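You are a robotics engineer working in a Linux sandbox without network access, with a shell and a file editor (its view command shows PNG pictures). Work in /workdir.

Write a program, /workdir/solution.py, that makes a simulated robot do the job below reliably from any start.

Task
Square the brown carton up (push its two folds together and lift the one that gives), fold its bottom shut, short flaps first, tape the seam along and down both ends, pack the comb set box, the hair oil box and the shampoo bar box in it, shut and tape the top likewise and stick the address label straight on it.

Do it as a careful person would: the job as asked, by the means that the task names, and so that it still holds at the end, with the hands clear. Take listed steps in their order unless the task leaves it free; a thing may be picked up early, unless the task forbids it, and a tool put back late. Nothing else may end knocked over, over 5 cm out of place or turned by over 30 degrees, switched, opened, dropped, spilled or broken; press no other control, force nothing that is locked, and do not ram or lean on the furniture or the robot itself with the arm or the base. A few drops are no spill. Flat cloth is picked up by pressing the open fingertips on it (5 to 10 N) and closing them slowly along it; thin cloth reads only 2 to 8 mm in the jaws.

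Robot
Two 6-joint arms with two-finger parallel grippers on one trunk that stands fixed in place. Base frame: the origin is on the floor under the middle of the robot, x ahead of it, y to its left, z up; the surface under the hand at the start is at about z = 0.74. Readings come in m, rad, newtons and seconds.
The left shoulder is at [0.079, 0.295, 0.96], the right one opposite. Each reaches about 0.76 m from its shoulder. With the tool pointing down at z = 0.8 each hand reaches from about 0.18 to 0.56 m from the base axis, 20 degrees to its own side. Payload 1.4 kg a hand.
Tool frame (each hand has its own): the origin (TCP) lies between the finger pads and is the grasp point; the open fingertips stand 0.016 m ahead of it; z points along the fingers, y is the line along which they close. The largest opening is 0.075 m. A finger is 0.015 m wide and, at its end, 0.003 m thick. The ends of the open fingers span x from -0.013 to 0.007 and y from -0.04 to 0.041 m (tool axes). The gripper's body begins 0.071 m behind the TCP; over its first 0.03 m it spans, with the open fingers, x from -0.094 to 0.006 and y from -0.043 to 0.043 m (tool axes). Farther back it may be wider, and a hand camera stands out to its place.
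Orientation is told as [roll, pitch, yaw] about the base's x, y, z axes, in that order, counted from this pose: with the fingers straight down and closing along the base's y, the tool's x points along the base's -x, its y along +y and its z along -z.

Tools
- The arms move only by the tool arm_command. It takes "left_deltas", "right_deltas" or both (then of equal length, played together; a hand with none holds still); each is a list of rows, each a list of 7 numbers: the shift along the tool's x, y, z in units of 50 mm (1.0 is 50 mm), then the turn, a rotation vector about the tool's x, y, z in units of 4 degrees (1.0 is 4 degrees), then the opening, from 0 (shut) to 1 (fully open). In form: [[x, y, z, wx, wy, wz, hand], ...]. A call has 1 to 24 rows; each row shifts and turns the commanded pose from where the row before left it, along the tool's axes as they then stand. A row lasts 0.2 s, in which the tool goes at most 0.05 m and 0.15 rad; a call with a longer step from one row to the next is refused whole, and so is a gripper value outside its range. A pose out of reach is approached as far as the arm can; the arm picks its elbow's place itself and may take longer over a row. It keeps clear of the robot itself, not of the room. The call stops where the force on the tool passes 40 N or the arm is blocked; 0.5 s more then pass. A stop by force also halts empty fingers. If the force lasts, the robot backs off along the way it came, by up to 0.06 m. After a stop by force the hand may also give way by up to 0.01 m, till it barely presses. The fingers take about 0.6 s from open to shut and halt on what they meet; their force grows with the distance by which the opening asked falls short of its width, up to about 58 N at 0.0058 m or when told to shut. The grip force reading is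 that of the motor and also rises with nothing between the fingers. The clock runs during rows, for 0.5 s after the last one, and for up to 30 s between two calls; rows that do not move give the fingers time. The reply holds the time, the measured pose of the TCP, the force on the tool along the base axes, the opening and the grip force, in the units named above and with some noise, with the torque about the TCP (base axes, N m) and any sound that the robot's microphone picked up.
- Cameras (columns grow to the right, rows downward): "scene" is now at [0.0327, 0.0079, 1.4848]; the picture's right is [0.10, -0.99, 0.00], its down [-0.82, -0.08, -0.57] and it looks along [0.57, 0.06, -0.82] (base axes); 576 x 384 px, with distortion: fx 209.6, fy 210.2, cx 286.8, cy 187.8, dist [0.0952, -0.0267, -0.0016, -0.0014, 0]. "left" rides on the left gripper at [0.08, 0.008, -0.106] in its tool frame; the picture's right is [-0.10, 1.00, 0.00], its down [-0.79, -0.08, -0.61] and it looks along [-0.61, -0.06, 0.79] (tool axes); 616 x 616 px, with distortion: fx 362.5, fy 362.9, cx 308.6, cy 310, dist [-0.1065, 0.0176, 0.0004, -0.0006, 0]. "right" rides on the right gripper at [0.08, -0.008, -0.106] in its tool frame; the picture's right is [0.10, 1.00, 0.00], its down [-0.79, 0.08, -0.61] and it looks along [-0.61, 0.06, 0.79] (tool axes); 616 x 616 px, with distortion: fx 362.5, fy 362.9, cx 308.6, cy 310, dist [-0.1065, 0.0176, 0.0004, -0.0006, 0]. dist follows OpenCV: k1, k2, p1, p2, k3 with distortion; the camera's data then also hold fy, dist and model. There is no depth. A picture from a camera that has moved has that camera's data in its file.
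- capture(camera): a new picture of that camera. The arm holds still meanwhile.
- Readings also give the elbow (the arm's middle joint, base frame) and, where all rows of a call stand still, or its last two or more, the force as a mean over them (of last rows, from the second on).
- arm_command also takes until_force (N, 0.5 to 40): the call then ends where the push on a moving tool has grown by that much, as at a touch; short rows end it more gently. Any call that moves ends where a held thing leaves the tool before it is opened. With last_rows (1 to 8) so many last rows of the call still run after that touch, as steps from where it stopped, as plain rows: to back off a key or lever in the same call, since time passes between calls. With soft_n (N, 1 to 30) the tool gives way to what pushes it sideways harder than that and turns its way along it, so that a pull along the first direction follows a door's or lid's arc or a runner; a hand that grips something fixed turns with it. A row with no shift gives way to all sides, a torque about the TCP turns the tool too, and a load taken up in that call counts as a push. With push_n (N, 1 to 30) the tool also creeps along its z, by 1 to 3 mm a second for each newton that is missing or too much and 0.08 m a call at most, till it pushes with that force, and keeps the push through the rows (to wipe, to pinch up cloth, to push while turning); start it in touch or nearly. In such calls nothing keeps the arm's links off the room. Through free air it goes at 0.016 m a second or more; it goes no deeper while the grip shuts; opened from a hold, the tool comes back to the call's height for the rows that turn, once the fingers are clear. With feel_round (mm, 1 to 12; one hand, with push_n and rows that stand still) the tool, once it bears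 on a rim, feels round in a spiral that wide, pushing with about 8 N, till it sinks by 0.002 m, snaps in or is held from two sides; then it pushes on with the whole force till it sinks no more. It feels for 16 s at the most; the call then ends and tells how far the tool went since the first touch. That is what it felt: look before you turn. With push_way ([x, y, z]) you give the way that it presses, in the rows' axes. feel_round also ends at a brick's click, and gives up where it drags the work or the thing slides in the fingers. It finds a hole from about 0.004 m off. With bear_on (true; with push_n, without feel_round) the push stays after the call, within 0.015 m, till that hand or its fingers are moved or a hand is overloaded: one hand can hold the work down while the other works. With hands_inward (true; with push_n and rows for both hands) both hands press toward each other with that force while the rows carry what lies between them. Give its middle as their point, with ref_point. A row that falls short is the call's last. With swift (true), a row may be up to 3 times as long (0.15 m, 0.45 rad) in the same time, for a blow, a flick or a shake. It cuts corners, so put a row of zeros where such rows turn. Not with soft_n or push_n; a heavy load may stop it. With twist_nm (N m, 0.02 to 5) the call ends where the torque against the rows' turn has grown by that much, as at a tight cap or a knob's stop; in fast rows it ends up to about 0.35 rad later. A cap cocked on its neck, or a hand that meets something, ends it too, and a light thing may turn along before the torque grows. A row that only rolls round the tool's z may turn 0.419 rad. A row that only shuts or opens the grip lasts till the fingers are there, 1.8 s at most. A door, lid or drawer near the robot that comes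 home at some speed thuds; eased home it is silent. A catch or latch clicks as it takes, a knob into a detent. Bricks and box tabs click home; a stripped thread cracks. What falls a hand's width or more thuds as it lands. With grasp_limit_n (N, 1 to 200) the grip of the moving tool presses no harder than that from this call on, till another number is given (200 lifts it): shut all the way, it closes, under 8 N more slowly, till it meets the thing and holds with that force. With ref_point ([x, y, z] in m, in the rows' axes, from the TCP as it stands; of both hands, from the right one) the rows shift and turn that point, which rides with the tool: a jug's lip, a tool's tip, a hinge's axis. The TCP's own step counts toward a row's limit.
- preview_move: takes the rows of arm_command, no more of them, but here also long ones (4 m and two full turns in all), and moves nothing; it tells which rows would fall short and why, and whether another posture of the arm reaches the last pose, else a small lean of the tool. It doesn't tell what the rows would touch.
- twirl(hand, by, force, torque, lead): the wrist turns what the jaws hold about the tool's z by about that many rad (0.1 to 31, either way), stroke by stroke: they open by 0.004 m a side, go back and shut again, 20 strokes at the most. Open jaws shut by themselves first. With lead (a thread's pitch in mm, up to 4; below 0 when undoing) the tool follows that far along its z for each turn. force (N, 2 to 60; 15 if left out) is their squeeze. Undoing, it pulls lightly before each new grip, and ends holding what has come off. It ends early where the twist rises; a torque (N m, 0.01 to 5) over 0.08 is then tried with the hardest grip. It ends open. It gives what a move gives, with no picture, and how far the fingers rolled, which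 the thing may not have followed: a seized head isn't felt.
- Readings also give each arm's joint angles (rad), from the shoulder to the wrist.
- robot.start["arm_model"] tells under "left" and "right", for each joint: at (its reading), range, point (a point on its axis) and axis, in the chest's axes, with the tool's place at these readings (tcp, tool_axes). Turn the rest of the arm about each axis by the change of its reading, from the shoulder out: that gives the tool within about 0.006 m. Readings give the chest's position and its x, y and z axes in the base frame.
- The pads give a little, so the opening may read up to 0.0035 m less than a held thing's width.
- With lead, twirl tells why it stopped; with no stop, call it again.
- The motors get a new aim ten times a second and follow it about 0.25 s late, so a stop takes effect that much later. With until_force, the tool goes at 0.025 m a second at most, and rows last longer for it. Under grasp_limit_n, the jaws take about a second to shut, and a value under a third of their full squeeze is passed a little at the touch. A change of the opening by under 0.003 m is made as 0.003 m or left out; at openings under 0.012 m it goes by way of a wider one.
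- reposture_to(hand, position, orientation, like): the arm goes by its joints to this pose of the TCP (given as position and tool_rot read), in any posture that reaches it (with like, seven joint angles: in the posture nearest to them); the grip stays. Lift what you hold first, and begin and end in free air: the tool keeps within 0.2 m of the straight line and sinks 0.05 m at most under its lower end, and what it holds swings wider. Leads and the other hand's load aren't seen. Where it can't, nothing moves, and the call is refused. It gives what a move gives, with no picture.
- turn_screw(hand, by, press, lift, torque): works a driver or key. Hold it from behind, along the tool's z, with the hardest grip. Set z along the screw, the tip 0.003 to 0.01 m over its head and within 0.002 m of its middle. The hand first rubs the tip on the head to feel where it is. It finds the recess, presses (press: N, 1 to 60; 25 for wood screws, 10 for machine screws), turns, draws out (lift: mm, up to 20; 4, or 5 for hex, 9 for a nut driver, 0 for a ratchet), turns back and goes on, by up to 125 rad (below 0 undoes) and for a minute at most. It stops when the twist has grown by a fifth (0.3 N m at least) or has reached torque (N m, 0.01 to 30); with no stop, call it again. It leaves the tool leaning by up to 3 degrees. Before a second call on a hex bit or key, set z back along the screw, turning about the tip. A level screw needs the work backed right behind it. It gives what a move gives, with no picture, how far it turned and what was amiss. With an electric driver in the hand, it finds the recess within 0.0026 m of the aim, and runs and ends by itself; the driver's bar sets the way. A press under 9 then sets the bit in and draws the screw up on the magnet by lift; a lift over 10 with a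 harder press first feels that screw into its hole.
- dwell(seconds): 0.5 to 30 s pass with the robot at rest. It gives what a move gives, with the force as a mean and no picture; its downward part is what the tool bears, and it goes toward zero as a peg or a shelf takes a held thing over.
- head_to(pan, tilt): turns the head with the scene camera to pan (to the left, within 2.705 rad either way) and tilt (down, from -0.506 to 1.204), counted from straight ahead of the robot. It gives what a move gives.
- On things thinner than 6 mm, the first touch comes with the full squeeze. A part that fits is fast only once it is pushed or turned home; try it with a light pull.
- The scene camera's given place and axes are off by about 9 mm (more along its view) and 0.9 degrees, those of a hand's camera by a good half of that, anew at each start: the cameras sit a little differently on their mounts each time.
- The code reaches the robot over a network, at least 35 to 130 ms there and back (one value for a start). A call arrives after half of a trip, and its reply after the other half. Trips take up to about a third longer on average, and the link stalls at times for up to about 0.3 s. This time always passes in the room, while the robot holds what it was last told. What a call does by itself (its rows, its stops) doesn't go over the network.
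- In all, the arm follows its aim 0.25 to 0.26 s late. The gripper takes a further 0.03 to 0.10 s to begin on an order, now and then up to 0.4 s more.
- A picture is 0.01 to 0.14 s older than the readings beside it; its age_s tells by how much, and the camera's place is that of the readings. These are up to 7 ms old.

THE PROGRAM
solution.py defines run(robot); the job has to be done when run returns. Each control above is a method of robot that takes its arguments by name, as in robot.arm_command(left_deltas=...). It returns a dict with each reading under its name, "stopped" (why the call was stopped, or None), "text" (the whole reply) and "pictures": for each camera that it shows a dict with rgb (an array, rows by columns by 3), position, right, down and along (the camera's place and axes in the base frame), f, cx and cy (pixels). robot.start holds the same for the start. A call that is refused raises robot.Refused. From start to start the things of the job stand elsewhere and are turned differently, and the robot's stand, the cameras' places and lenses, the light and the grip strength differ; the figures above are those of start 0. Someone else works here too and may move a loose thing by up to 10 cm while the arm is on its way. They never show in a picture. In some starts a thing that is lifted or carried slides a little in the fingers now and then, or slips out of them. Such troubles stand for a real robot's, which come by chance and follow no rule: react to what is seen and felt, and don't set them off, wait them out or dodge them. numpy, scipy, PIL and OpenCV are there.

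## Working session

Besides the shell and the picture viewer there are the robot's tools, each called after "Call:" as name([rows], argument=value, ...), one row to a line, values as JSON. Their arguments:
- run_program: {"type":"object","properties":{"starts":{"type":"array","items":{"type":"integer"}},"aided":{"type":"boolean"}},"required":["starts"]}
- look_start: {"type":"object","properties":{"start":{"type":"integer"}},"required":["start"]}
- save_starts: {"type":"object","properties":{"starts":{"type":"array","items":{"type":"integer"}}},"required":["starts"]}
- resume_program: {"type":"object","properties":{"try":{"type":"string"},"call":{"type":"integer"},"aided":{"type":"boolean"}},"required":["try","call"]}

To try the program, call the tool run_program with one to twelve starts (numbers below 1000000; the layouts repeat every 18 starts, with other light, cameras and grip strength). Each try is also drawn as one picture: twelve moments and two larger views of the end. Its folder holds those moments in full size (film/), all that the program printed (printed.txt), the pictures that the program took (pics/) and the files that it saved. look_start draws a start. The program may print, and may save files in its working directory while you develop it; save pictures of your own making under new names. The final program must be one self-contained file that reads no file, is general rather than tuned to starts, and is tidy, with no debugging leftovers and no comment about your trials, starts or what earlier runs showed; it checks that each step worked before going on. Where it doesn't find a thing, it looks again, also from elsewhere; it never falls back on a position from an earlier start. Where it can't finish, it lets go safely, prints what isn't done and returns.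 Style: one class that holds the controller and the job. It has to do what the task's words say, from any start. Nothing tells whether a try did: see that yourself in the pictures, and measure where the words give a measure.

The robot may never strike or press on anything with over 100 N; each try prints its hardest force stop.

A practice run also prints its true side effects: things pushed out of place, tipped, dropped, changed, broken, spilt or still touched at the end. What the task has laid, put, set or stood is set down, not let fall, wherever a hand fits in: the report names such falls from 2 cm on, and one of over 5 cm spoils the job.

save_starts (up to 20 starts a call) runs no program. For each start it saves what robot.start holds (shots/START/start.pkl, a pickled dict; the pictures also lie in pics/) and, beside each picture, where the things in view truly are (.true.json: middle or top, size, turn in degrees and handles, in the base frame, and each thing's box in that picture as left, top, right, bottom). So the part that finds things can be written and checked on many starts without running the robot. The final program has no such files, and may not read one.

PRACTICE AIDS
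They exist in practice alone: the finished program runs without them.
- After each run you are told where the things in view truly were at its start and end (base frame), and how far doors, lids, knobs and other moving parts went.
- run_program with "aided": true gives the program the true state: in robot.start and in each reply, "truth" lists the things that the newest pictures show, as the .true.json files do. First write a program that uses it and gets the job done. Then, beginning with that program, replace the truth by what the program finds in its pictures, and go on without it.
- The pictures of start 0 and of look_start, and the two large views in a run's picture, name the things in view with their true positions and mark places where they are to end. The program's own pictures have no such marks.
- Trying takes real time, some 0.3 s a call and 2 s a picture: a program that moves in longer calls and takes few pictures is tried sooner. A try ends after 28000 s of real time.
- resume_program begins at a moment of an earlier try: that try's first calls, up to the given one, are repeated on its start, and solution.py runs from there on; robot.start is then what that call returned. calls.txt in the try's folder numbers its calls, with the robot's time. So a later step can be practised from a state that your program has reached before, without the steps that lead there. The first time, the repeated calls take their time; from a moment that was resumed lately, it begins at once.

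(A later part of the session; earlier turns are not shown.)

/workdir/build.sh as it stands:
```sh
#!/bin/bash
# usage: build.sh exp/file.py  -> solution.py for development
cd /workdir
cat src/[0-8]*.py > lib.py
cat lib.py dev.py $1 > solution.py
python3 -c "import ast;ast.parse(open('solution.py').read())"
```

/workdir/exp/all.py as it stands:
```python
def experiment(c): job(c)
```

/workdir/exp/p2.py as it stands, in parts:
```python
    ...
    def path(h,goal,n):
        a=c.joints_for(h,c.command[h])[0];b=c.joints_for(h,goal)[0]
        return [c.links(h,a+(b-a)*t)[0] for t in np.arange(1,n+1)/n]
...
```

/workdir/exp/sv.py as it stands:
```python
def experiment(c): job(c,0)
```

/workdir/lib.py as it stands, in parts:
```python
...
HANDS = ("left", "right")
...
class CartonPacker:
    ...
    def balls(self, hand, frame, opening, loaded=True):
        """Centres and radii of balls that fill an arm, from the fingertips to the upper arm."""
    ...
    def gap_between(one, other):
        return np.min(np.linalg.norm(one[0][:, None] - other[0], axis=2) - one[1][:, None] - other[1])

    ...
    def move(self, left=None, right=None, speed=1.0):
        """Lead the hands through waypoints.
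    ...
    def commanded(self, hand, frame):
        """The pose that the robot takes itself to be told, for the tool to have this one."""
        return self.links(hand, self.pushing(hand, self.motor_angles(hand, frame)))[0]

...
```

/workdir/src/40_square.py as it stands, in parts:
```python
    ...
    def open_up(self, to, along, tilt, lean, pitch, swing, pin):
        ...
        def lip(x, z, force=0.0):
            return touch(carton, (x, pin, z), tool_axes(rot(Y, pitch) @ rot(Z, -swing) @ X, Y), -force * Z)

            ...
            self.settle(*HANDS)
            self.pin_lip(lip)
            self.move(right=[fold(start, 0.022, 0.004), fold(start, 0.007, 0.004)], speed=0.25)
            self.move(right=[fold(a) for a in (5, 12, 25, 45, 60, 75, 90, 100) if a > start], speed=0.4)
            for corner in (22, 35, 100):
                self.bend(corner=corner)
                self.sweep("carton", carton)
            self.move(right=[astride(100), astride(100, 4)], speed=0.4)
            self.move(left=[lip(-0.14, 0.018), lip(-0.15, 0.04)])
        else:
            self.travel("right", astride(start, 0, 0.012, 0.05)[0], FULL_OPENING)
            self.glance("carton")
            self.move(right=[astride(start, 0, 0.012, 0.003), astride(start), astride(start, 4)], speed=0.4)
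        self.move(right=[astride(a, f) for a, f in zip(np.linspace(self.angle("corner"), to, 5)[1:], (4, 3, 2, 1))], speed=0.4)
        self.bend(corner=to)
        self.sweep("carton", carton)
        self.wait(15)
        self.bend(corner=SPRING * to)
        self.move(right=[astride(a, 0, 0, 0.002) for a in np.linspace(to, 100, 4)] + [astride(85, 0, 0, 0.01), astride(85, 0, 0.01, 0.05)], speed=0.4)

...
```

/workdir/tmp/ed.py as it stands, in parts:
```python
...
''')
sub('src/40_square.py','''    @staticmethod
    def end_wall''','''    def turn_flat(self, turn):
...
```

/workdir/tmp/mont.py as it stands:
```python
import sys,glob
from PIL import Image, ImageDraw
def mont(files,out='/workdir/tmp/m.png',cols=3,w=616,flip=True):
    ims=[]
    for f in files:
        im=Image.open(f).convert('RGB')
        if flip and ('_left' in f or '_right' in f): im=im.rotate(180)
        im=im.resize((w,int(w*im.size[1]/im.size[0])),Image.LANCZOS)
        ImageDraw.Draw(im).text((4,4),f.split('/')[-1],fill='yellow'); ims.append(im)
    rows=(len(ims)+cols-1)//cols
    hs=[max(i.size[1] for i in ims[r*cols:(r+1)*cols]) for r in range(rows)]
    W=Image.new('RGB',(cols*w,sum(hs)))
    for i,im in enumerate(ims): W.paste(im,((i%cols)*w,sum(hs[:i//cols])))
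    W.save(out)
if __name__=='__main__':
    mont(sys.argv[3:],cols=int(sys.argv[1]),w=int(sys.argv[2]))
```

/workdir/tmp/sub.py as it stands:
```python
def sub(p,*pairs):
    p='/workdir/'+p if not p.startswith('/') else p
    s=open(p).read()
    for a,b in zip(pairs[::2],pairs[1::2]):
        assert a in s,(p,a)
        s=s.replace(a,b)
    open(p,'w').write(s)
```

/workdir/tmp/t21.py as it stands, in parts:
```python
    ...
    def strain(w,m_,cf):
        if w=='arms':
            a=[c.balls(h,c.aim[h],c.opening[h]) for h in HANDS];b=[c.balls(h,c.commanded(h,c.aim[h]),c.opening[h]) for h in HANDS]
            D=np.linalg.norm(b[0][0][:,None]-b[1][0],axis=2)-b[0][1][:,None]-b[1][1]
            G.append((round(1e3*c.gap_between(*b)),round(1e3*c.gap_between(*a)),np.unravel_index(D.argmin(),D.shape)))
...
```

```bash
cd /workdir && cat src/50_tape.py src/90_run.py
```

```text
    # ------------------------------------------------------------------ taking and setting down

    def hold(self, hand, name, tool=None):
        """Note that a hand holds a thing, as it lies to a tool pose; with None, that it holds nothing."""
        self.held[hand], self.load[hand], self.working_point[hand] = name, (0.0, TIP), TIP
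        self.carried[hand] = np.zeros((0, 4))
        if name:
            self.grasp[hand] = grasp = inverse(self.aim[hand] if tool is None else tool) @ self.place(name)
            if name == "gun":
                balls = GUN_BALLS
                self.load[hand], self.working_point[hand] = (GUN_WEIGHT, apply(grasp, GUN_CENTRE)), apply(grasp, ROLLER)
            else:
                points = edge_points(solids(self.parts(name))[1], 0.04)[1]
                balls = np.column_stack([points, np.full(len(points), 0.001)])
            self.carried[hand] = np.column_stack([apply(grasp, balls[:, :3]), balls[:, 3]])

    def bringing(self, hand, place):
        """The tool pose that has what the hand holds at a place."""
        return place @ inverse(self.grasp[hand])

    def lay(self, hand, x, y, yaw, tilt=0.0):
        """Set what a hand holds down on the table; with a tilt, it touches with an edge and sinks flat as it is let go."""
        def lowest(tool):
            return np.min(apply(tool, self.carried[hand][:, :3])[:, 2] - self.carried[hand][:, 3])

        name = self.held[hand]
        place = self.frame_of(np.r_[x, y, self.things[name][2:5], yaw])
        level = self.bringing(hand, place)
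        goal = pose(level[:3, 3], rot(place[:3, 0], tilt) @ level[:3, :3])
        goal = shifted(goal, (lowest(level) - lowest(goal)) * Z)
        self.touched = (name,)
        self.strain((hand, "tilt"), 33 - abs(tilt), 30)
        self.travel(hand, shifted(goal, 0.06 * Z))
        self.move(**{hand: shifted(goal, 0.025 * Z)}, speed=0.7)
        self.settle(hand, tolerance=0.003)
        self.move(**{hand: shifted(goal, 0.002 * Z)}, speed=0.3)
        self.hold(hand, None)
        self.stand(name, place)
        self.move(**{hand: goal}, speed=0.3)
        self.grip(hand, self.size(name)[0] + 0.012 if name in BOXES else 0.05)
        self.move(**{hand: shifted(goal, 0.08 * Z)})

    def put_back(self, hand):
        """Set what a hand holds down where it was taken."""
        self.do(functools.partial(self.lay, hand), **self.around(*self.things[self.held[hand]][[0, 1, 5]]), tilt=TILT)

    def on_handle(self, back=0.0):
        """A level frame in the gun's handle, with x towards its head."""
        return on_table(*apply(self.place("gun"), GRIP - back * X)[:2], self.things["gun"][5]) @ pose(GRIP[2] * Z)

    def grip_gun(self, rotation, back=0.0, up=0.0, force=200):
        """Close the fingers on the lying gun's handle."""
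        def handle(over=0.0):
            return self.on_handle(back) @ pose((up + over) * Z, rotation)

        self.touched = ("gun",)
        if self.rehearsing:
            (centres, radii), head = self.balls("right", handle(), 0.055), solids(self.parts("gun", whole=True)[:-1])
            self.strain(("right", "gun"), np.min(distances(centres, *head) - radii[:, None]), 0.005)
        self.travel("right", handle(0.06), 0.055)
        self.glance("gun")
        self.gun_home = self.gun_home or tuple(self.things["gun"][[0, 1, 5]])
        self.move(right=handle(0.045))
        self.settle("right")
        self.move(right=handle(), speed=0.5)
        self.settle("right")
        self.move(right=0.03 + 0.04 * abs(rotation[2, 1]))
        self.grip("right", 0.0, force)
        self.check(0.012 < self.width("right") < 0.028 + 0.03 * abs(rotation[2, 1]), "the gun's handle is not in the fingers")

    def take_gun(self, yaw, lean, tilt=0.0):
        """Lift the gun, with the camera towards its end (yaw 0) or its head (yaw 180). In a tilted hand it turns till
        its handle lies flat on the pads."""
        self.strain(("right", "tilt"), 33 - abs(tilt), 30)
        self.grip_gun(rot(X, tilt) @ down(yaw, lean), up=0.00015 * abs(tilt))
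        self.hold("right", "gun", self.on_handle() @ pose(0.00015 * abs(tilt) * Z, down(yaw, lean)))
        self.move(right=[shifted(self.aim["right"], up * Z) for up in (0.025, 0.06 + 0.001 * abs(tilt))], speed=0.4)

    def move_gun(self, end, x, y, yaw, lean, tilt):
        self.take_gun(end, lean, tilt)
        self.lay("right", x, y, yaw)

    def drag_gun(self, end, x, y, yaw, lean, tilt):
        """Hold the gun by the very end of its handle and drag it over the table."""
        self.grip_gun(rot(X, tilt) @ down(end, lean), HANDLE_END, 0.006)
        start, goal = self.place("gun"), self.frame_of(np.r_[x, y, self.things["gun"][2:5], yaw])
        grasp, places = inverse(start) @ self.aim["right"], [blend(start, goal, t) for t in (0, 0.25, 0.5, 0.75, 1)]
        self.sweep("gun", *places[1:])
        self.stand("gun", goal)
        self.move(right=[shifted(place @ grasp, 0.008 * Z) for place in places] + [goal @ grasp], speed=0.4)
        self.grip("right", 0.055)
        self.move(right=shifted(self.aim["right"], 0.06 * Z))

    def flip_gun(self, first):
        """Turn the gun end over end: raise it by its handle, swing it past the upright and lower it.

        While its head rests on the table, the handle swivels in a light grip. The hand's lean begins at `first`.
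        """
        up, length, light = 0.006, 0.279, 14

        def swung(slope, head, lean):
            side = 0.028 * np.sign(90 - slope)
            return start @ pose((head - side, 0, up - 0.028) + rot(Y, slope) @ (-length, 0, side), down(180, first + lean))

        self.grip_gun(down(180, first), HANDLE_END, up, light)
        start = self.on_handle(HANDLE_END)
        self.stand("gun", start @ pose((length - 0.03, 0, GUN_HEIGHT - 2 * GRIP[2]), rot(Y, 180)) @ inverse(start) @ self.place("gun"))
        self.move(right=[swung(slope, head, 0) for slope, head in ((20, 0.27), (40, 0.23), (55, 0.18), (70, 0.17), (90, 0.12))], speed=0.4)
        self.grip("right", 0.0)
        self.move(right=[shifted(swung(90, 0.12, lean), 0.035 * Z) for lean in (0, 50)] + [swung(125, -0.03, 50)], speed=0.5)
        self.grip("right", 0.0, light)
        self.move(right=[swung(slope, -0.03, lean) for slope, lean in ((140, 48), (155, 42), (170, 34), (180, 30))], speed=0.4)
        self.grip("right", 0.05)
        self.move(right=shifted(self.aim["right"], 0.08 * Z))

    # ------------------------------------------------------------------ taping

    def tape_seam(self, roll, midway, slope):
        """Roll the tape up the right end, along the seam and down the left end, and cut it.

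        The roller presses with the force `roll`, while the left hand holds the carton.
        """
        rim, hold = self.rim(), 12.0

        def gun(y, z, slope, along=0.0, up=0.0):
            rotation = np.column_stack([-Z, -Y, -X]) @ rot(Z, 98 - slope)
            return self.bringing("right", rim @ pose((0, y, z) - rotation @ ROLLER, rotation)), rim[:3, :3] @ (0, along, up)

        def on_seam(z, force=0.0, against=0.0):
            return touch(rim, (0, 0.075, 0.003 + z), down(-90, 27), (0, against, -force))

        def beside(z, force=0.0, against=0.0):
            return touch(rim, (0.062, 0.01, 0.002 + z), rot((-0.64, 0.77, 0), 47) @ down(-60), (0, against, -force))

        def lead(*path, speed=0.3):
            self.follow("right", path, 0.018, "the gun's roller is off its way", speed)

        self.touched = ("carton",)
        self.travel("left", on_seam(0.085)[0], FULL_OPENING)
        self.glance("carton")
        self.move(left=on_seam(0.06))
        self.settle("left")
        self.move(left=[on_seam(0.04, 3), on_seam(0.02, 7), (*on_seam(0, hold), 0.06)], speed=0.5)
        self.travel("right", gun(-0.17, -0.02, 90)[0])
        self.move(right=gun(-0.15, -0.064, 90))
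        self.settle("right")
        self.move(right=gun(-0.135, -0.064, 90), speed=0.2)
        self.move(on_seam(0, hold, -0.65 * roll), gun(-0.135, -0.057, 90, roll), 0.5)
        self.move(right=gun(-0.135, -0.004, 90, roll), speed=0.2)
        landing = -0.105 + np.clip(self.miss("right") @ rim[:3, 1] - 0.01, 0, 0.012)
        self.move(on_seam(0, hold), gun(-0.135, -0.004, 90, 0.5), 0.5)
        self.move(right=[gun(-0.134, 0.014, 88), gun(landing - 0.002, 0.018, 86)], speed=0.4)
        lead(gun(landing, 0.013, 86, 0, -roll), gun(-0.085, 0.013, 87, 1, -roll), gun(midway, 0.013, slope, 1, -roll))
        self.bend(near=90, far=90, left=92, right=92)
        self.move(left=[on_seam(0), shifted(on_seam(0.03)[0], 0.01 * rim[:3, 1]), (*beside(0.025), 0.0), beside(0.01)])
        self.move(left=beside(0), speed=0.3)
        self.move(left=beside(0, hold))
        lead(gun(0.03, 0.013, 58, 1, -roll), gun(0.112, 0.013, 44, 1, -roll))
        lead([gun(0.116, 0.013, 43), gun(0.139, 0.012, 42), gun(0.142, -0.014, 41), gun(0.135, -0.016, 41)])
        self.sounds = ""
        for force in roll + np.array([0, 1.2, 2.4]):
            self.move(beside(0, hold, 0.55 * force), gun(0.135, -0.019, 41, -force, -1), 0.5)
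            if "rip" in self.sounds:
                break
        lead(gun(0.135, -0.057, 41, -force, -1), speed=0.2)
        self.sounds = ""
        for slope in (56, 62, 68):
            self.move(right=gun(0.123 + max(0.012, -0.0275 * np.cos(np.radians(slope + 63))), -0.057, slope, -4), speed=0.3)
            if "snap" in self.sounds:
                break
        self.move(beside(0, hold), gun(0.141, -0.05, slope), 0.5)
        self.move(right=gun(0.155, -0.05, slope))
        self.move(left=[beside(0), beside(0.025)])
        self.withdraw(rim[:3, 3])
        self.move(right=[gun(0.16, -0.05, slope), gun(0.16, 0.05, slope)])

    def tape_contrast(self):
        """How much redder and less blue than the carton beside them are points down both ends, and points along the seam."""
        rim, legs = self.rim(), (-0.012, -0.022, -0.032)
        points = np.array([(0, y, z) for y in (-0.123, 0.123) for z in legs] + [(0, y, 0.002) for y in np.linspace(-0.11, 0.11, 12)])
        normals, best = np.repeat([-Y, Y, Z], (3, 3, 12), 0), np.full(len(points), -np.inf)
        views = self.looks(*CAMERAS)
        self.travel("right", self.lookout("right", apply(rim, points[0]), apply(rim, (-0.22, -0.3, 0.2))))
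        for opening in (FULL_OPENING, 0.0):
            self.grip("right", opening)
            views += self.looks("right")
        self.withdraw(rim[:3, 3])
        for view in views:
            rgb, clear = self.sample(view, self.project(view, apply(rim, points[:, None] + np.outer((-0.012, 0.012, -0.05, 0.05), X))))
            blue, lines = self.chroma(rgb) @ (-1, 1), apply(inverse(rim), view["frame"][:3, 3]) - points
            facing = clear.all(1) & (np.sum(lines * normals, 1) > 0.2 * np.linalg.norm(lines, axis=1))
            best[facing] = np.maximum(best, blue[:, 2:].min(1) - blue[:, :2].mean(1))[facing]
        return best[:6], best[6:]

    def tape_is_on(self):
        return all(np.all(contrast[np.isfinite(contrast)] > least) for contrast, least in zip(self.tape_contrast(), (0.08, 0.3)))


def run(robot):
    CartonPacker(robot).run()
```

```bash
cd /workdir && cat src/60_job.py; cat tmp/t21.py; cat tmp/t22.py
```

```text
    # ------------------------------------------------------------------ the job

    def back_off(self):
        """After trouble: stop pushing, let go of what is not meant to be carried and lift the hands."""
        with contextlib.suppress(Failed):
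            self.move(*[(self.tool(h), 0 * Z) for h in HANDS])
            self.wait(1)
        for h in HANDS:
            if self.held[h] not in (None, "label") and self.width(h) < 0.008:
                self.lost = self.held[h]
                self.hold(h, None)
            with contextlib.suppress(Failed):
                if not self.held[h] and self.opening[h] < self.width(h) - 0.001:
                    self.grip(h, min(self.width(h) + 0.012, FULL_OPENING))
                if self.aim[h][2, 3] < 1.05:
                    self.move(**{h: shifted(self.aim[h] @ pose(-0.03 * Z * (not self.held[h])), (0.07 if self.held[h] else 0.02) * Z)}, speed=0.5)

    def clear_up(self):
        """Set down what the hands still hold, and look where a thing that slipped from them has got to."""
        for h in HANDS:
            if self.held[h] not in (None, "label"):
                self.withdraw(self.centre("carton"))
                self.put_back(h)
        lost, self.lost = self.lost, None
        if lost:
            self.observe(lost)

    def until(self, done, what, step, name="carton"):
        """Try a step, looking at a thing after each time, till it is done."""
        for tried in range(TRIES + 1):
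            try:
                if tried:
                    self.clear_up()
                    self.observe(name)
                if done():
                    return
                if tried < TRIES:
                    step()
            except Failed as trouble:
                print(f"Trouble in trying to {what}: {trouble}.")
                self.back_off()
        raise Failed(f"could not {what}")

    def bring_gun(self, place, span, then=None, **next_settings):
        """Lift or drag the gun to about a place where the next step can follow, or at least nearer to it.

        If it has fallen on its back, it is flipped first.
        """
        def moved(way, end, then, to_x, to_y, to_yaw, lean, lift_tilt, **values):
            way(end, to_x, to_y, to_yaw, lean, lift_tilt)
            if self.rehearsing and then:
                then(**values)

        if abs(self.things["gun"][3]) > 90:
            place, span, then, next_settings = self.usual("flipping"), 1.0, self.flip_gun, {"first": (15, -10, 30)}
            if self.plan(then, **next_settings)[0] < 2:
                return self.do(then, **next_settings)
        found = []
        for (span, then), way in itertools.product(((span, then), (1.2, None)), (self.move_gun, self.drag_gun)):
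            settings = dict(self.around(*place, span, "to_"), **next_settings, lean=(13, -25, 55), lift_tilt=TILT)
            found.append((*self.choose([functools.partial(moved, way, end, then) for end in ENDS], **settings)[:2], settings))
            if found[-1][0] < MOST_STRAIN / 2:
                return self.do(found[-1][1], **settings)
        _, move, settings = min(found, key=lambda f: f[0])
        self.work(move, self.things["carton"][[0, 1, 5]], **settings)

    def ready_gun(self):
        """Lay the gun out of the way, turned so that the hand can grip it with the camera towards its head."""
        def ready():
            x, y, _, roll, _, _ = self.things["gun"]
            return self.gun_home and abs(roll) < 90 and np.all(np.abs((x, y) - station[:2]) < 0.18) and self.plan(take, tilt=TILT)[0] < 2

        take, station = functools.partial(self.take_gun, *TAPING_GRIP), self.usual("gun")
        self.observe("gun")
        self.until(ready, "lay the gun ready", lambda: self.bring_gun(station, 1.0, take, tilt=TILT), "gun")

    def square_up(self):
        settings = {"along": (-0.04, -0.045, 0.05), "tilt": (25, 15, 30), "lean": (25, -10, 40), "pitch": (48, 44, 61), "swing": (8, -15, 35),
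                    "pin": (-0.02, -0.021, 0.03)}
        held = []

        def whole(**values):
            self.open_up(133, **values)
            self.withdraw(self.centre("carton"))
            self.stand_up(*self.usual("upside down"), 35)

        def attempt():
            corner = self.angle("corner")
            to = np.clip(held[-1] * 90 / corner, held[-1] + 3, 146) if held and corner > 70 else 133
            if corner < 20 and np.linalg.norm(apply(self.place("carton"), -(LENGTH / 2 + WIDTH) * Y)[:2] - (0.06, -0.3)) > 0.7:
                return self.do(self.turn_flat, turn=(25, 10, 35))
            if corner < 20:
                self.make_room(whole, self.usual("squaring"), **settings)
            self.do(functools.partial(self.open_up, to), **settings)
            held.append(to)

        self.observe("carton")
        self.until(lambda: self.angle("corner") > 86, "square the carton up", attempt)

    def stand_on_top(self):
        def attempt():
            self.do(self.stand_up, **self.around(*self.usual("upside down"), 0.5), swing=(30, 10, 60))

        self.until(lambda: self.stance == "upside down", "stand the carton on its top", attempt)

    def shut(self):
        """Fold the four upper flaps in, the short ones first."""
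        start, short = self.usual(self.stance), {"along": (0.01, 0, 0.02), "tilt": (28, 18, 34)}
        near, far = {"tilt": (76, 68, 85)}, {"tilt": (50 if self.stance == "upright" else 70, 35, 85), "lean": (15, 10, 28)}

        def whole(along, tilt, near_tilt, far_tilt, lean):
            for step, *values in ((self.bend_flap, "left", 46, along, tilt), (self.bend_flap, "right", 46, along, tilt),
                                  (self.shut_near, near_tilt), (self.shut_far, far_tilt, lean)):
                step(*values)
                self.withdraw(self.centre("carton"))

        def crease(name):
            self.work(functools.partial(self.bend_flap, name, 46), start, **short)
            self.creased.add(name)

        self.creased = set()
        self.make_room(whole, start, **short, near_tilt=near["tilt"], far_tilt=far["tilt"], lean=far["lean"])
        for name in HANDS:
            self.until(lambda: name in self.creased, f"bend the {name} flap", functools.partial(crease, name))
        self.until(lambda: min(self.angle("left"), self.angle("right")) > 55 and self.angle("near") > 30, "fold the short flaps",
                   lambda: self.work(self.shut_near, start, **near))
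        self.until(lambda: self.angle("far") > 30, "fold the far flap", lambda: self.work(self.shut_far, start, **far))

    def tape(self):
        slopes, tried = {"midway": (-0.045, -0.07, -0.03), "slope": (89, 84, 100)}, []

        def armed(**values):
            self.hold("right", "gun", self.place("gun") @ pose(GRIP, down(*TAPING_GRIP)))
            self.tape_seam(6.5, **values)

        def attempt():
            self.make_room(armed, self.usual("taping"), **slopes)
            self.ready_gun()
            self.do(functools.partial(self.take_gun, *TAPING_GRIP), tilt=TILT)
            tried.append(min(6.5 + 0.7 * len(tried), 8))
            self.do(functools.partial(self.tape_seam, tried[-1]), **slopes)

        self.until(lambda: tried and self.tape_is_on(), "tape the seam", attempt)
        self.bend(near=90, far=90)
        if self.stance == "upside down":
            self.ready_gun()

    def make_way(self, step, **settings):
        """Set aside the boxes that stand in the way of a step."""
        def unhindered(**values):
            self.things = {name: state for name, state in self.things.items() if name not in BOXES}
            step(**values)

        def aside(name, end, to_x, to_y, to_yaw, **values):
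            hand = self.take_box(name, end, **values)
            self.lay(hand, to_x, SIDE[hand] * to_y, to_yaw)

        strain = self.plan(step, **settings)[0]
        least, values = self.plan(unhindered, **settings)
        start, ways = self.things["carton"][[0, 1, 5]], dict(self.around(*STATIONS["aside"], prefix="to_"), **BOX_GRIP)
        for name in BOXES if strain > least + 1.5 else ():
            self.rehearse(step, values)
            if sum(strain for what, strain in self.strains.items() if name in what) > 0.5:
                self.observe(name)
                self.work(self.choose([functools.partial(aside, name, end) for end in ENDS], start, **ways)[1], start, **ways)
                self.observe(name)

    def turn_upright(self):
        start = self.usual("turning")
        settings = self.around(*start, 0.6, "to_")

        def roll(to_x, to_y, to_yaw):
            self.roll_over(to_x, to_y, to_yaw)
            if self.rehearsing and self.stance != "upright":
                self.roll_over(to_x, to_y, to_yaw)

        def attempt():
            if self.stance == "upside down":
                self.make_way(roll, **settings)
                self.make_room(roll, start, **settings)
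            self.do(roll, **settings)

        self.until(lambda: self.stance == "upright", "turn the carton over", attempt)

    def pack(self, name):
        hooks = ({"by": (0.05, 0.035, 0.06), "pitch": (45, 35, 60)}, {"by": (0.03, 0.02, 0.045), "pitch": (128, 120, 140)})
        start, tried = self.usual("packing"), []

        def whole(end, **values):
            self.stow_box(self.take_box(name, end, **values))

        def drawn(by, pitch, **values):
            self.draw_box(name, by, pitch)
            if self.rehearsing:
                whole(0, **values)

        def easiest():
            self.observe(name)
            return self.choose([functools.partial(whole, end) for end in ENDS], start, **BOX_GRIP)[:2]

        def attempt():
            strain, step = easiest()
            if strain > 1:
                strains = [self.station(drawn, start, **hook, **BOX_GRIP)[0] for hook in hooks]
                if min(strains) + 0.7 < strain:
                    self.work(drawn, start, **hooks[np.argmin(strains)], **BOX_GRIP)
                    strain, step = easiest()
            neighbour = next((n for n in BOXES if WALL[name] > 0 > WALL[n] and n in self.things), None)
            if neighbour and strain > 3:
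                return self.pack(neighbour)
            self.make_room(step, start, **BOX_GRIP)
            tried.append(name)
            self.do(step, **BOX_GRIP)

        if name in self.things:
            self.until(lambda: tried and self.packed_share(name) > 0.25, f"pack the {name}", attempt)
            del self.things[name]

    def return_gun(self):
        self.observe("gun")
        self.until(lambda: np.all(np.abs(wrapped(self.things["gun"][[0, 1, 5, 3]] - (*self.gun_home, 0))) < (0.022, 0.022, 12, 90)),
                   "put the gun back", lambda: self.bring_gun(self.gun_home, 0.1), "gun")

    def label(self):
        taking, dabbing, pressed = {"pitch": (25, 18, 40), "swing": (0, -50, 50)}, {"heading": (40, -20, 60), "lean": (20, 15, 35)}, []

        def whole(pitch, swing, **values):
            self.take_label(pitch, swing)
            self.lay_label(**values)

        def attempt():
            if self.held["left"]:
                return self.do(self.lay_label, **dabbing)
            self.work(whole, self.usual("taping"), **taking, **dabbing)

        def on_top():
            return self.things["label"][2] > self.rim()[2, 3] - 0.01

        self.observe("label")
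        self.note_feeder()
        self.until(on_top, "stick the label on", attempt, "label")
        self.until(lambda: pressed, "press the label on", lambda: pressed.append(self.do(self.press_label, **dabbing)))
        self.observe("label")
        label = inverse(self.rim()) @ self.place("label")
        self.check(abs(wrapped(yaw_of(label), 90)) < 6 and np.all(np.abs(label[:2, 3]) < (0.05, 0.06)), "the label is not straight on the top")

    def stages(self):
        return [("lay the gun ready", self.ready_gun), ("square the carton up", self.square_up),
                ("stand it on its top", self.stand_on_top), ("fold its bottom shut", self.shut), ("tape its bottom", self.tape),
                ("turn it over", self.turn_upright), *[(f"pack the {name}", functools.partial(self.pack, name)) for name in BOXES],
                ("fold its top shut", self.shut), ("tape its top", self.tape), ("put the gun back", self.return_gun),
                ("stick the label on straight", self.label)]

    def run(self):
        undone = [("find the things", self.survey)] + self.stages()
        try:
            while undone:
                undone[0][1]()
                del undone[0]
        except Exception as trouble:
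            print(f"Giving up: {trouble}.")
            print("Not done: " + "; ".join(what for what, _ in undone) + ".")
            for step in [self.back_off, self.clear_up] + [self.return_gun] * bool(self.gun_home) + [lambda: self.withdraw(self.centre("carton"))]:
                    step()
        else:
            print("The carton is packed, taped and labelled.")
import sys,re;sys.path.insert(0,'/workdir/tmp');A=sys.argv[1:];sys.argv=['x']
from dry import *
for run in sorted(glob.glob('/workdir/runs/089_start*'))+sorted(glob.glob('/workdir/runs/078_start*')):
    run=os.path.basename(run);L=open(f'/workdir/runs/{run}/log.txt').read();m=re.search(r'DO #(\d+) open_up\(133,\) [\d.]+ (along.*pin=\S+)',L)
    if not m or run[-3:] in('112','125','143'): continue
    v={k:float(x) for k,x in(p.split('=') for p in m[2].split())}
    c=marked(run,1);c.__dict__.update(pickle.load(open(f'/workdir/runs/{run}/obs_{m[1]}.pkl','rb'))[0]);sized(c)
    G=[];st=c.strain
    def strain(w,m_,cf):
        if w=='arms':
            a=[c.balls(h,c.aim[h],c.opening[h]) for h in HANDS];b=[c.balls(h,c.commanded(h,c.aim[h]),c.opening[h]) for h in HANDS]
            D=np.linalg.norm(b[0][0][:,None]-b[1][0],axis=2)-b[0][1][:,None]-b[1][1]
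            G.append((round(1e3*c.gap_between(*b)),round(1e3*c.gap_between(*a)),np.unravel_index(D.argmin(),D.shape)))
    c.strain=strain;c.rehearse(functools.partial(c.open_up,133),v);print(run,min(G),min(g[1] for g in G),list(v.values()))
import sys,re;sys.path.insert(0,'/workdir/tmp');A=sys.argv[1:];sys.argv=['x']
from dry import *
def gaps(c,step,v):
    G=[];P=[]
    def strain(w,m_,cf):
        if w=='arms':
            t=[c.balls(h,c.aim[h],c.opening[h]) for h in HANDS];b=[c.balls(h,c.commanded(h,c.aim[h]),c.opening[h],False) for h in HANDS];r=[c.balls(h,c.links(h,c.motor_angles(h,c.aim[h]))[0],c.opening[h],False) for h in HANDS]
            D=np.linalg.norm(b[0][0][:,None]-b[1][0],axis=2)-b[0][1][:,None]-b[1][1];G.append([D.min(),D[-12:].min(),D[:,-12:].min()]);P.append((D.min(),np.unravel_index(D.argmin(),D.shape)))
    c.strain=strain;c.rehearse(step,v);return str((np.min(G,0)*1e3).round().astype(int))+str(min(P)[1])
print('true cc cr rc rr')
for run in sorted(glob.glob('/workdir/runs/089_start*'))+sorted(glob.glob('/workdir/runs/088_start[45]*')):
    run=os.path.basename(run);L=open(f'/workdir/runs/{run}/log.txt').read();out=[]
    if run[-3:] in('112','125','143'): continue
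    for m in re.finditer(r'DO #(\d+) (open_up|tape_seam)\(\S+ [\d.]+ ((?:\w+=\S+ )+)',L):
        v={k:float(x) for k,x in(p.split('=') for p in m[3].split() if '@' not in p)}
        if m[2][0]=='o': v.setdefault('pin',-.02)
        n=max(k for k in[int(re.findall(r'obs_(\d+)',f)[0]) for f in glob.glob(f'/workdir/runs/{run}/obs_*')] if k<=int(m[1]))
        c=marked(run,1);c.__dict__.update(pickle.load(open(f'/workdir/runs/{run}/obs_{n}.pkl','rb'))[0]);c.held=dict(c.held);c.hold('right',None)
        def armed(**v):
            c.hold("right", "gun", c.place("gun") @ pose(GRIP, down(*TAPING_GRIP)));c.tape_seam(6.5,**v)
        out.append((m[2][0],m[1],gaps(c,functools.partial(c.open_up,133) if m[2][0]=='o' else armed,v)))
    print(run,*[f'{a}{b}{g}' for a,b,g in out[:3]])
```

```bash
cd /workdir && cat tmp/sub.py && cat > tmp/e1.py <<'EOF'
import sys;sys.path.insert(0,'/workdir/tmp')
from sub import sub
sub('src/40_square.py','''            self.move(left=[lip(-0.14, 0.018), lip(-0.15, 0.04)])
''','''            self.move(left=[lip(-0.14, 0.018), lip(-0.15, 0.04)])
            told = [self.balls(h, self.commanded(h, self.aim[h]), self.opening[h]) for h in HANDS]
            self.strain("arms", self.gap_between(*told) - 0.004, 0.008)
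''')
EOF
python3 tmp/e1.py && ./build.sh exp/all.py && cat tmp/dry.py && python3 tmp/t21.py
```

```text
def sub(p,*pairs):
    p='/workdir/'+p if not p.startswith('/') else p
    s=open(p).read()
    for a,b in zip(pairs[::2],pairs[1::2]):
        assert a in s,(p,a)
        s=s.replace(a,b)
    open(p,'w').write(s)
# offline run of the whole job on the model: python3 tmp/dry.py layouts [stages]
import sys,json,glob,pickle,time,os;sys.path.insert(0,'/workdir')
from lib import *
np.set_printoptions(precision=3,suppress=True,linewidth=220,legacy='1.25')
def nm(f): return getattr(f,'__name__',None) or f.func.__name__+str(tuple(round(a,3) if isinstance(a,float) else getattr(a,'__name__','then') if callable(a) else a for a in f.args))
def top(c): return ' '.join(f"{'-'.join(k) if isinstance(k,tuple) else k}={v:.1f}@{c.where.get(k)}" for k,v in sorted(c.strains.items(),key=lambda t:-t[1]) if v>.15)
class Dry(CartonPacker):
    quiet=.5
    def call(s,*a,**k): return s.state
    def play(s,rows):
        for h in rows: s.opening[h],s.push[h],s.aim[h]=rows[h][-1]
    where={}
    def strain(s,w,m,c):
        if s.tolerated==np.inf and max(0,1-m/c)**2>s.strains.get(w,0):
            f=sys._getframe(1)
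            while f.f_code.co_name in('judge','move','travel','both','sweep','follow','stand'): f=f.f_back
            s.where[w]=f'{f.f_code.co_name}+{f.f_lineno-f.f_code.co_firstlineno}'
        super().strain(w,m,c)
    def way(s,h,goal,op):
        t=time.time();r=super().way(h,goal,op)
        if r is None or time.time()-t>3:
            f=sys._getframe(2);P=[s.aim[h]]+list(s.by_joints(h,s.motor_angles(h,s.aim[h]),s.motor_angles(h,goal)));B=[s.balls(h,p,op) for p in P];o=HANDS[h=='left'];o=s.balls(o,s.aim[o],s.opening[o])
            G={'arms':[s.gap_between(b,o)-.012 for b in B],'body':[s.body_gap(h,p,b) for p,b in zip(P,B)],**{n:[(distances(b[0],*solids(x))-b[1][:,None]).min() for b in B] for n,x in s.obstacles().items()}}
            print('   NO WAY' if r is None else '   slow way',h,f'{f.f_code.co_name}+{f.f_lineno-f.f_code.co_firstlineno}',{k:np.array([g[0],min(g),g[-1]]) for k,g in G.items() if min(g)<.025},round(s.reach(h,[s.aim[h]]),2),round(s.reach(h,[goal]),2),f'{time.time()-t:.0f}s')
        return r
    def settle(s,*a,**k): pass
    def miss(s,h): return 0*Z
    def tool(s,h): return s.aim[h]
    def pin_lip(s,lip):
        with contextlib.suppress(Failed) if not s.rehearsing else contextlib.nullcontext(): super().pin_lip(lip)
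    def check(s,c,m):
        if 'fingers' not in m: super().check(c,m)
    def observe(s,n): s.withdraw(s.centre(n))
    def glance(s,n): pass
    def tape_is_on(s): return True
    def packed_share(s,n): return s.things[n][2]>TABLE+s.size(n)[2]/2+.004
    def regain_command(s,h): pass
    def back_off(s): raise RuntimeError('gave up')
    def do(s,step,**k):
        t=time.time();st,v=s.plan(step,**k)
        if st<s.quiet and any(w in nm(step) for w in('slide','moved','turn_f','lay(','aside','stand_up','roll','drawn')): print('  ',nm(step),np.array(list(v.values())))
        if st>=s.quiet: print(f"   {nm(step)} {st:.2f}",{a:round(b,3 if abs(b)<1 else 0) for a,b in v.items()},top(s),f'{time.time()-t:.0f}s')
        step(**v)
    def station(s,step,start,**k):
        t=time.time();r=super().station(step,start,**k)
        if r[0]>=s.quiet: print(f'     station {nm(step)} {r[0]:.2f}',np.array(r[1]),top(s),f'{time.time()-t:.0f}s')
        return r
def sized(c):
    for k in BOXES:
        if k in c.things: c.things[k]=np.r_[c.things[k][:6],BOXES[k]]
    return c
def layout(n):
    class R: start=pickle.load(open(f'/workdir/shots/{n}/start.pkl','rb'))
    c=Dry(R);f=sorted(glob.glob(f'/workdir/tmp/lay_{n}.pkl'))
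    if f:
        d=pickle.load(open(f[0],'rb'));c.__dict__.update({k:d[k] for k in('things','fixtures','errors','table_corner')})
    else:
        T={t['name']:t for f in glob.glob(f'/workdir/shots/{n}/pics/*.true.json') for t in json.load(open(f))['things']}
        b=T['brown carton'];c.things['carton']=np.r_[b['centre'][:2],TABLE,0,0,b['yaw']+90,2,0,0,0,0];C=c.place('carton')
        g=T.get('red tape gun',dict(centre=apply(C,(0,-.37,0)),yaw=b['yaw']+90));c.things['gun']=np.r_[g['centre'][:2],TABLE,0,0,g['yaw']]
        for k in[*BOXES,'label']: t=T[k if k!='label' else 'address label'];c.things[k]=np.r_[t['centre'],0,0,t['yaw']+90]
        c.note_feeder();c.table_corner=pose((0,0,0))@C@pose((-.19,.48,0))
        c.fixtures['table']=c.table_corner @ pose((1, -1, -0.1)), (2.02, 2, 0.2);c.fixtures['wall']=c.table_corner @ pose((0, 0.1, 0)), (4, 0.2, 2)
        c.fixtures['leaflet']=C@pose((.29,-.19,0),rot(Y,18))@pose((.04,0,.1425)),(.09,.44,.285)
    for h in HANDS: c.aim[h]=c.true_pose(h,np.radians(REST))
    return sized(c)
def marked(run,k):
    class R: start=pickle.load(open(f'/workdir/shots/{int(run.split("start")[1])%18}/start.pkl','rb'))
    c=Dry(R);d=pickle.load(open(f'/workdir/runs/{run}/mark_{k}.pkl','rb'));d.pop('state');c.__dict__.update(d);c.leeway=.012;return sized(c)
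if __name__=='__main__' and ':' in sys.argv[1]:
    for it in sys.argv[1].split(','):
        run,k=it.split(':');k=int(k);run=run if '_' in run else '076_start'+run;c=marked(run,k);print(run,k,c.things['carton'][[0,1,5]]);t=time.time()
        if len(sys.argv)>3: c.quiet=float(sys.argv[3])
        try:
            for what,st in c.stages()[k:int(sys.argv[2])]: st()
        except (Failed,RuntimeError) as e: print('   FAILED in',what,e)
        print(f'   {time.time()-t:.0f}s')
elif __name__=='__main__':
    for n in map(int,sys.argv[1].split(',')):
        c=layout(n);print('LAYOUT',n,c.things['carton'][[0,1,5]],'gun',c.things['gun'][[0,1,5]]);t=time.time()
        if len(sys.argv)>3: c.quiet=float(sys.argv[3])
        try:
            for what,st in c.stages()[:int(sys.argv[2]) if len(sys.argv)>2 else None]: st()
        except (Failed,RuntimeError) as e: print('   FAILED in',what,e)
        print(f'   {time.time()-t:.0f}s')
089_start109 (2, 22, (24, 21)) 21 [-0.0474, 20.0, 21.0, 52.2, 5.08, -0.0196]
089_start110 (16, 32, (23, 21)) 23 [-0.042, 25.0, 28.0, 48.0, 10.0, -0.02]
089_start111 (16, 28, (23, 21)) 28 [-0.0308, 25.8, 23.4, 46.1, 9.52, -0.0195]
089_start115 (19, 30, (24, 21)) 24 [-0.0307, 25.2, 25.9, 53.1, 5.32, -0.021]
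089_start116 (37, 27, (24, 21)) 27 [-0.000301, 23.9, 25.2, 60.4, 7.15, -0.021]
089_start118 (26, 29, (24, 21)) 23 [-0.00197, 25.3, 26.2, 61.0, 4.63, -0.00961]
089_start120 (8, 25, (23, 21)) 22 [-0.026, 25.2, 26.2, 48.6, 11.2, -0.0193]
089_start121 (59, 60, (23, 21)) 60 [0.0444, 24.6, 26.5, 61.0, 34.2, 0.0248]
089_start122 (16, 24, (23, 21)) 24 [-0.0275, 24.7, 22.1, 48.0, 9.61, -0.0193]
```

```bash
cd /workdir && grep -nE "Trouble|FAILED|CRASH|STOP|MARK|DROP|Giving" runs/089_start122/log.txt | cut -c1-220; cat runs/089_start122/printed.txt | tail -20
```

```text
2:=== MARK 0 at call 61 t=55 cpu=40
17:=== MARK 1 at call 97 t=123 cpu=41
35:=== MARK 2 at call 136 t=211 cpu=56
44:=== MARK 3 at call 161 t=248 cpu=58
104:=== MARK 4 at call 291 t=444 cpu=74
170:=== MARK 5 at call 404 t=619 cpu=84
193:=== MARK 6 at call 445 t=701 cpu=99
216:=== MARK 7 at call 497 t=773 cpu=102
239:=== MARK 8 at call 547 t=839 cpu=106
258:=== MARK 9 at call 591 t=896 cpu=109
329:=== MARK 10 at call 750 t=1131 cpu=133
353:   #804 STOP tape_seam+26 stopped in row 10 (right hand): the held thing left the tool; the commanded pose is now the measured one [] {'left': 0.079, 'right': 0.324}
355:Trouble in trying to tape the seam: the arms were stopped (stopped in row 10 (right hand): the held thing left the tool).
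364:Trouble in trying to lay the gun ready: there is no room for it.
369:Trouble in trying to lay the gun ready: there is no room for it.
374:Trouble in trying to lay the gun ready: there is no room for it.
379:Trouble in trying to lay the gun ready: there is no room for it.
384:Trouble in trying to lay the gun ready: there is no room for it.
388:Trouble in trying to tape the seam: could not lay the gun ready.
396:Trouble in trying to lay the gun ready: there is no room for it.
401:Trouble in trying to lay the gun ready: there is no room for it.
406:Trouble in trying to lay the gun ready: there is no room for it.
411:Trouble in trying to lay the gun ready: there is no room for it.
416:Trouble in trying to lay the gun ready: there is no room for it.
420:Trouble in trying to tape the seam: could not lay the gun ready.
428:Trouble in trying to lay the gun ready: there is no room for it.
433:Trouble in trying to lay the gun ready: there is no room for it.
438:Trouble in trying to lay the gun ready: there is no room for it.
443:Trouble in trying to lay the gun ready: there is no room for it.
448:Trouble in trying to lay the gun ready: there is no room for it.
452:Trouble in trying to tape the seam: could not lay the gun ready.
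460:Trouble in trying to lay the gun ready: there is no room for it.
465:Trouble in trying to lay the gun ready: there is no room for it.
470:Trouble in trying to lay the gun ready: there is no room for it.
475:Trouble in trying to lay the gun ready: there is no room for it.
480:Trouble in trying to lay the gun ready: there is no room for it.
484:Trouble in trying to tape the seam: could not lay the gun ready.
490:FAILED could not tape the seam
```

```bash
cd /workdir && sed -n 340,372p runs/089_start122/log.txt | cut -c1-260; ls runs/089_start122 | head -30; ls runs/089_start122/film; cat v.sh; cat tmp/ob.py
```

```text
  SEE #776 p200 gun q [0.93] [ 0.38  -0.527] 44.8  off [-4. -4.] -0.2 tilt 0
 DO #776 take_gun(180, -15) 0.00 tilt=0 
       .#778 grip_gun+9 r miss [ 0. -1.  3.] F [ 1. -1.  0.] w 55
    glance #782 p203 gun q [0.85] [ 0.38  -0.526] 45.5  off [-4. -3.] 0.5 tilt 0
       .#783 grip_gun+12 r miss [-1.  2.  1.] F [ 1.  0. -1.] w 55
       .#788 grip_gun+14 r miss [-2.  1.  1.] F [ 1. -0. -1.] w 55
       .#790 grip_gun+16 r miss [-1.  1. -0.] F [ 1.  0. -1.] w 30
       .#792 take_gun+6 r miss [ 3. -2.  1.] F [-0. -0.  0.] w 22
 DO #792 tape_seam(6.5,) 0.00 midway=-0.045 slope=89 
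       .#793 tape_seam+21 l miss [0. 3. 1.] F [ 0. -1. -1.] w 75
    glance #797 p206 carton q [0.81] [ 0.434 -0.074] 48.0 [92. 54. 98. 43. 93.] TRUE W=88 bb=90 bt=53 fb=90 ft=41 lb=90 lt=98 rb=90 rt=89 off [ 0. -4.] -0.0 tilt 90
       .#798 tape_seam+23 l miss [1. 2. 0.] F [ 1. -1. -3.] w 75
       .#802 tape_seam+25 l miss [-2.  2.  5.] F [  2.  -2. -18.] w 60
   #804 STOP tape_seam+26 stopped in row 10 (right hand): the held thing left the tool; the commanded pose is now the measured one [] {'left': 0.079, 'right': 0.324}
     ~#804 tape_seam+26 heard: thud
Trouble in trying to tape the seam: the arms were stopped (stopped in row 10 (right hand): the held thing left the tool).
       .#805 back_off+3 l miss [ 0. -0.  0.] F [ 0. -0. -0.] w 60 r miss [ 13. -10.  34.] F [-0.  0. -3.] w 0
       .#807 back_off+13 l miss [-1.  0. -9.] F [-1.  1.  5.] w 60
  SEE #813 p209 gun q [0.0, 0.0, 0.0, 0.44, 0.88] [ 0.695 -0.454] 117.0  (no truth)
  SEE #819 p212 carton q [0.93] [ 0.432 -0.075] 47.6 [93. 54. 97. 54. 90.] TRUE W=88 bb=90 bt=53 fb=90 ft=52 lb=90 lt=98 rb=90 rt=89 off [-1. -5.] -0.4 tilt 90
       .#824 tape_contrast+6 r miss [-2.  0.  0.] F [-1.  0.  1.] w 75
  TAPE #832 p217 3 2 5 14 4 4 -1 -1 -0 1 12 -1 0 12 25 2 8 0
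  SEE #838 p220 gun q [0.92] [ 0.694 -0.454] 116.7  (no truth)
 DO #838 moved('move_gun', 180, 'then') 31.94 to_x=0.376 to_y=-0.533 to_yaw=45.3 tilt=-0.246 lean=55 lift_tilt=-25 right-gun=28.7@grip_gun+8 right-reach=2.5@take_gun+6 right-tilt=0.5@take_gun+3 right-table=0.2@lay+18
Trouble in trying to lay the gun ready: there is no room for it.
       .#839 back_off+3 l miss [-1. -1. -3.] F [-1.  3.  5.] w 75 r miss [-1.  1. -0.] F [ 0. -0. -1.] w 75
       .#841 back_off+13 r miss [-1.  0.  0.] F [-1.  0.  1.] w 75
  SEE #847 p223 gun q [0.85] [ 0.695 -0.455] 117.0  (no truth)
 DO #847 moved('move_gun', 180, 'then') 32.18 to_x=0.376 to_y=-0.533 to_yaw=45.3 tilt=-0.246 lean=55 lift_tilt=-25 right-gun=28.7@grip_gun+8 right-reach=2.7@take_gun+6 right-tilt=0.5@take_gun+3 right-table=0.2@lay+18
Trouble in trying to lay the gun ready: there is no room for it.
       .#848 back_off+3 l miss [-1. -1. -4.] F [-1.  4.  6.] w 75 r miss [-0.  0. -4.] F [ 1. -0. -1.] w 75
       .#850 back_off+13 r miss [ 1. -0. -2.] F [-1.  0.  1.] w 75
  SEE #856 p226 gun q [0.86] [ 0.695 -0.455] 116.9  (no truth)
calls.txt
film
film.png
log.txt
mark_0.pkl
mark_1.pkl
mark_10.pkl
mark_2.pkl
mark_3.pkl
mark_4.pkl
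mark_5.pkl
mark_6.pkl
mark_7.pkl
mark_8.pkl
mark_9.pkl
obs_1002.pkl
obs_1011.pkl
obs_1020.pkl
obs_1029.pkl
obs_103.pkl
obs_1038.pkl
obs_1057.pkl
obs_1066.pkl
obs_1075.pkl
obs_1084.pkl
obs_109.pkl
obs_1093.pkl
obs_1102.pkl
obs_1111.pkl
obs_136.pkl
00_0s.png
01_444s.png
02_844s.png
03_1009s.png
04_1233s.png
05_1441s.png
06_1579s.png
07_1710s.png
08_1845s.png
09_1926s.png
10_2019s.png
11_2042s.png
#!/bin/bash
# v.sh cols width items...  ; item = pic number (14), fN = film moment, 'hands' = all hand pics, 'scenes'; RUN=dir to choose the run
d=${RUN:-$(ls -d /workdir/runs/* | tail -1)}; c=$1; w=$2; shift 2; rm -f /workdir/tmp/m.png; fs=()
for i in "$@"; do
 case $i in
  f*) fs+=($d/film/$(printf %02d ${i#f})_*.png);;
  p*) fs+=($(ls $d/pics/*.png | grep -v /000_ | sort -t/ -k1,1V | sort -V | sed -n "${i#p}p"));;
  hands) fs+=($(ls $d/pics/*_left.png $d/pics/*_right.png 2>/dev/null| grep -v /000_));;
  scenes) fs+=($(ls $d/pics/*_scene.png | grep -v /000_));;
  *) fs+=($(ls $d/pics/$(printf %03d $i)_*.png));;
 esac
done
python3 /workdir/tmp/mont.py $c $w "${fs[@]}"
# saved observations of a run: c,views,before = obs(run,call)
import sys;sys.path.insert(0,'/workdir/tmp')
from sv import *
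import re
def obs(run,call):
    d=f'/workdir/runs/{run}';A,before,V0,last=pickle.load(open(f'{d}/obs_{call}.pkl','rb'));n=int(run.split('start')[1])
    class R_: start=pickle.load(open(f'/workdir/shots/{n%18}/start.pkl','rb'))
    c=CartonPacker(R_);m=pickle.load(open(sorted(glob.glob(d+'/mark_*.pkl'))[0],'rb'));c.mount=m['mount'];c.chest=m['chest'];c.__dict__.update(A)
    fs=sorted([f for f in glob.glob(d+'/pics/*.png') if '/000_' not in f],key=lambda f:int(f.split('/')[-1].split('_')[0]))
    last+=not glob.glob(d+'/pics/000_*')
    V=[{**c.as_view(v['camera'],load(f)),**v} for v,f in zip(V0,fs[last-len(V0):last])]
    return c,V,before
def seen(run,name='carton',kind='SEE'):
    return [(int(re.search(r'#(\d+)',l)[1]),l.strip()) for l in open(f'/workdir/runs/{run}/log.txt') if l.strip().startswith(kind) and f' {name} q' in l and 'q []' not in l]
def show(c,V,names=None,w=420,cols=3):
    ims=[cv2.resize(overlay(c,v,names),(w,w*v['rgb'].shape[0]//v['rgb'].shape[1]),interpolation=cv2.INTER_AREA) for v in V]
    ims=[np.pad(i,((0,w-len(i)),(0,0),(0,0))) for i in ims];ims+=[ims[0]*0]*(-len(ims)%cols)
    cv2.imwrite('/workdir/tmp/m.png',np.vstack([np.hstack(ims[i:i+cols]) for i in range(0,len(ims),cols)])[...,::-1])
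def surveyed(run):
    d=f'/workdir/runs/{run}';n=int(run.split('start')[1])
    class R_: start=pickle.load(open(f'/workdir/shots/{n%18}/start.pkl','rb'))
    c=CartonPacker(R_);m=pickle.load(open(d+'/mark_0.pkl','rb'));c.__dict__.update({k:m[k] for k in('mount','chest','things','fixtures','errors','table_corner','table_colour')})
    fs=sorted([f for f in glob.glob(d+'/pics/*.png') if '/000_' not in f],key=lambda f:int(f.split('/')[-1].split('_')[0]))[:m['pic']];V=[]
    for f in fs:
        v=c.as_view(f.split('_')[-1][:-4],load(f));q=v.get('q',V and V[-1].get('q'));v['arms']={h:(q,.075) for h in HANDS};V.append(v)
    return c,V

def crops(c,V,name,r=.2,w=400):
    def crop(v):
        p=c.project(v,c.centre(name)[None])[0];s=abs(c.project(v,c.centre(name)[None]+r*v['frame'][:3,0])[0]-p).max();k=w/2/s
        M=np.array([[k,0,w/2-p[0]*k],[0,k,w/2-p[1]*k]]);a=cv2.warpAffine(v['rgb'],M,(w,w),flags=cv2.INTER_CUBIC);b=a.copy()
        F,S=solids(c.parts(name));part,loc,_=edge_points(S,.005)
        for q in (c.project(v,placed(F[part],loc))-p)*k+w/2: cv2.circle(b,tuple(int(x) for x in q),0,(0,255,0),-1)
        return np.vstack([a,b])
    cv2.imwrite('/workdir/tmp/m.png',np.hstack([crop(v) for v in V])[...,::-1])
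```

```bash
cd /workdir && RUN=runs/089_start122 ./v.sh 3 500 f4 p218 p219 p220 p207 p208
```

```text
(no output)
```

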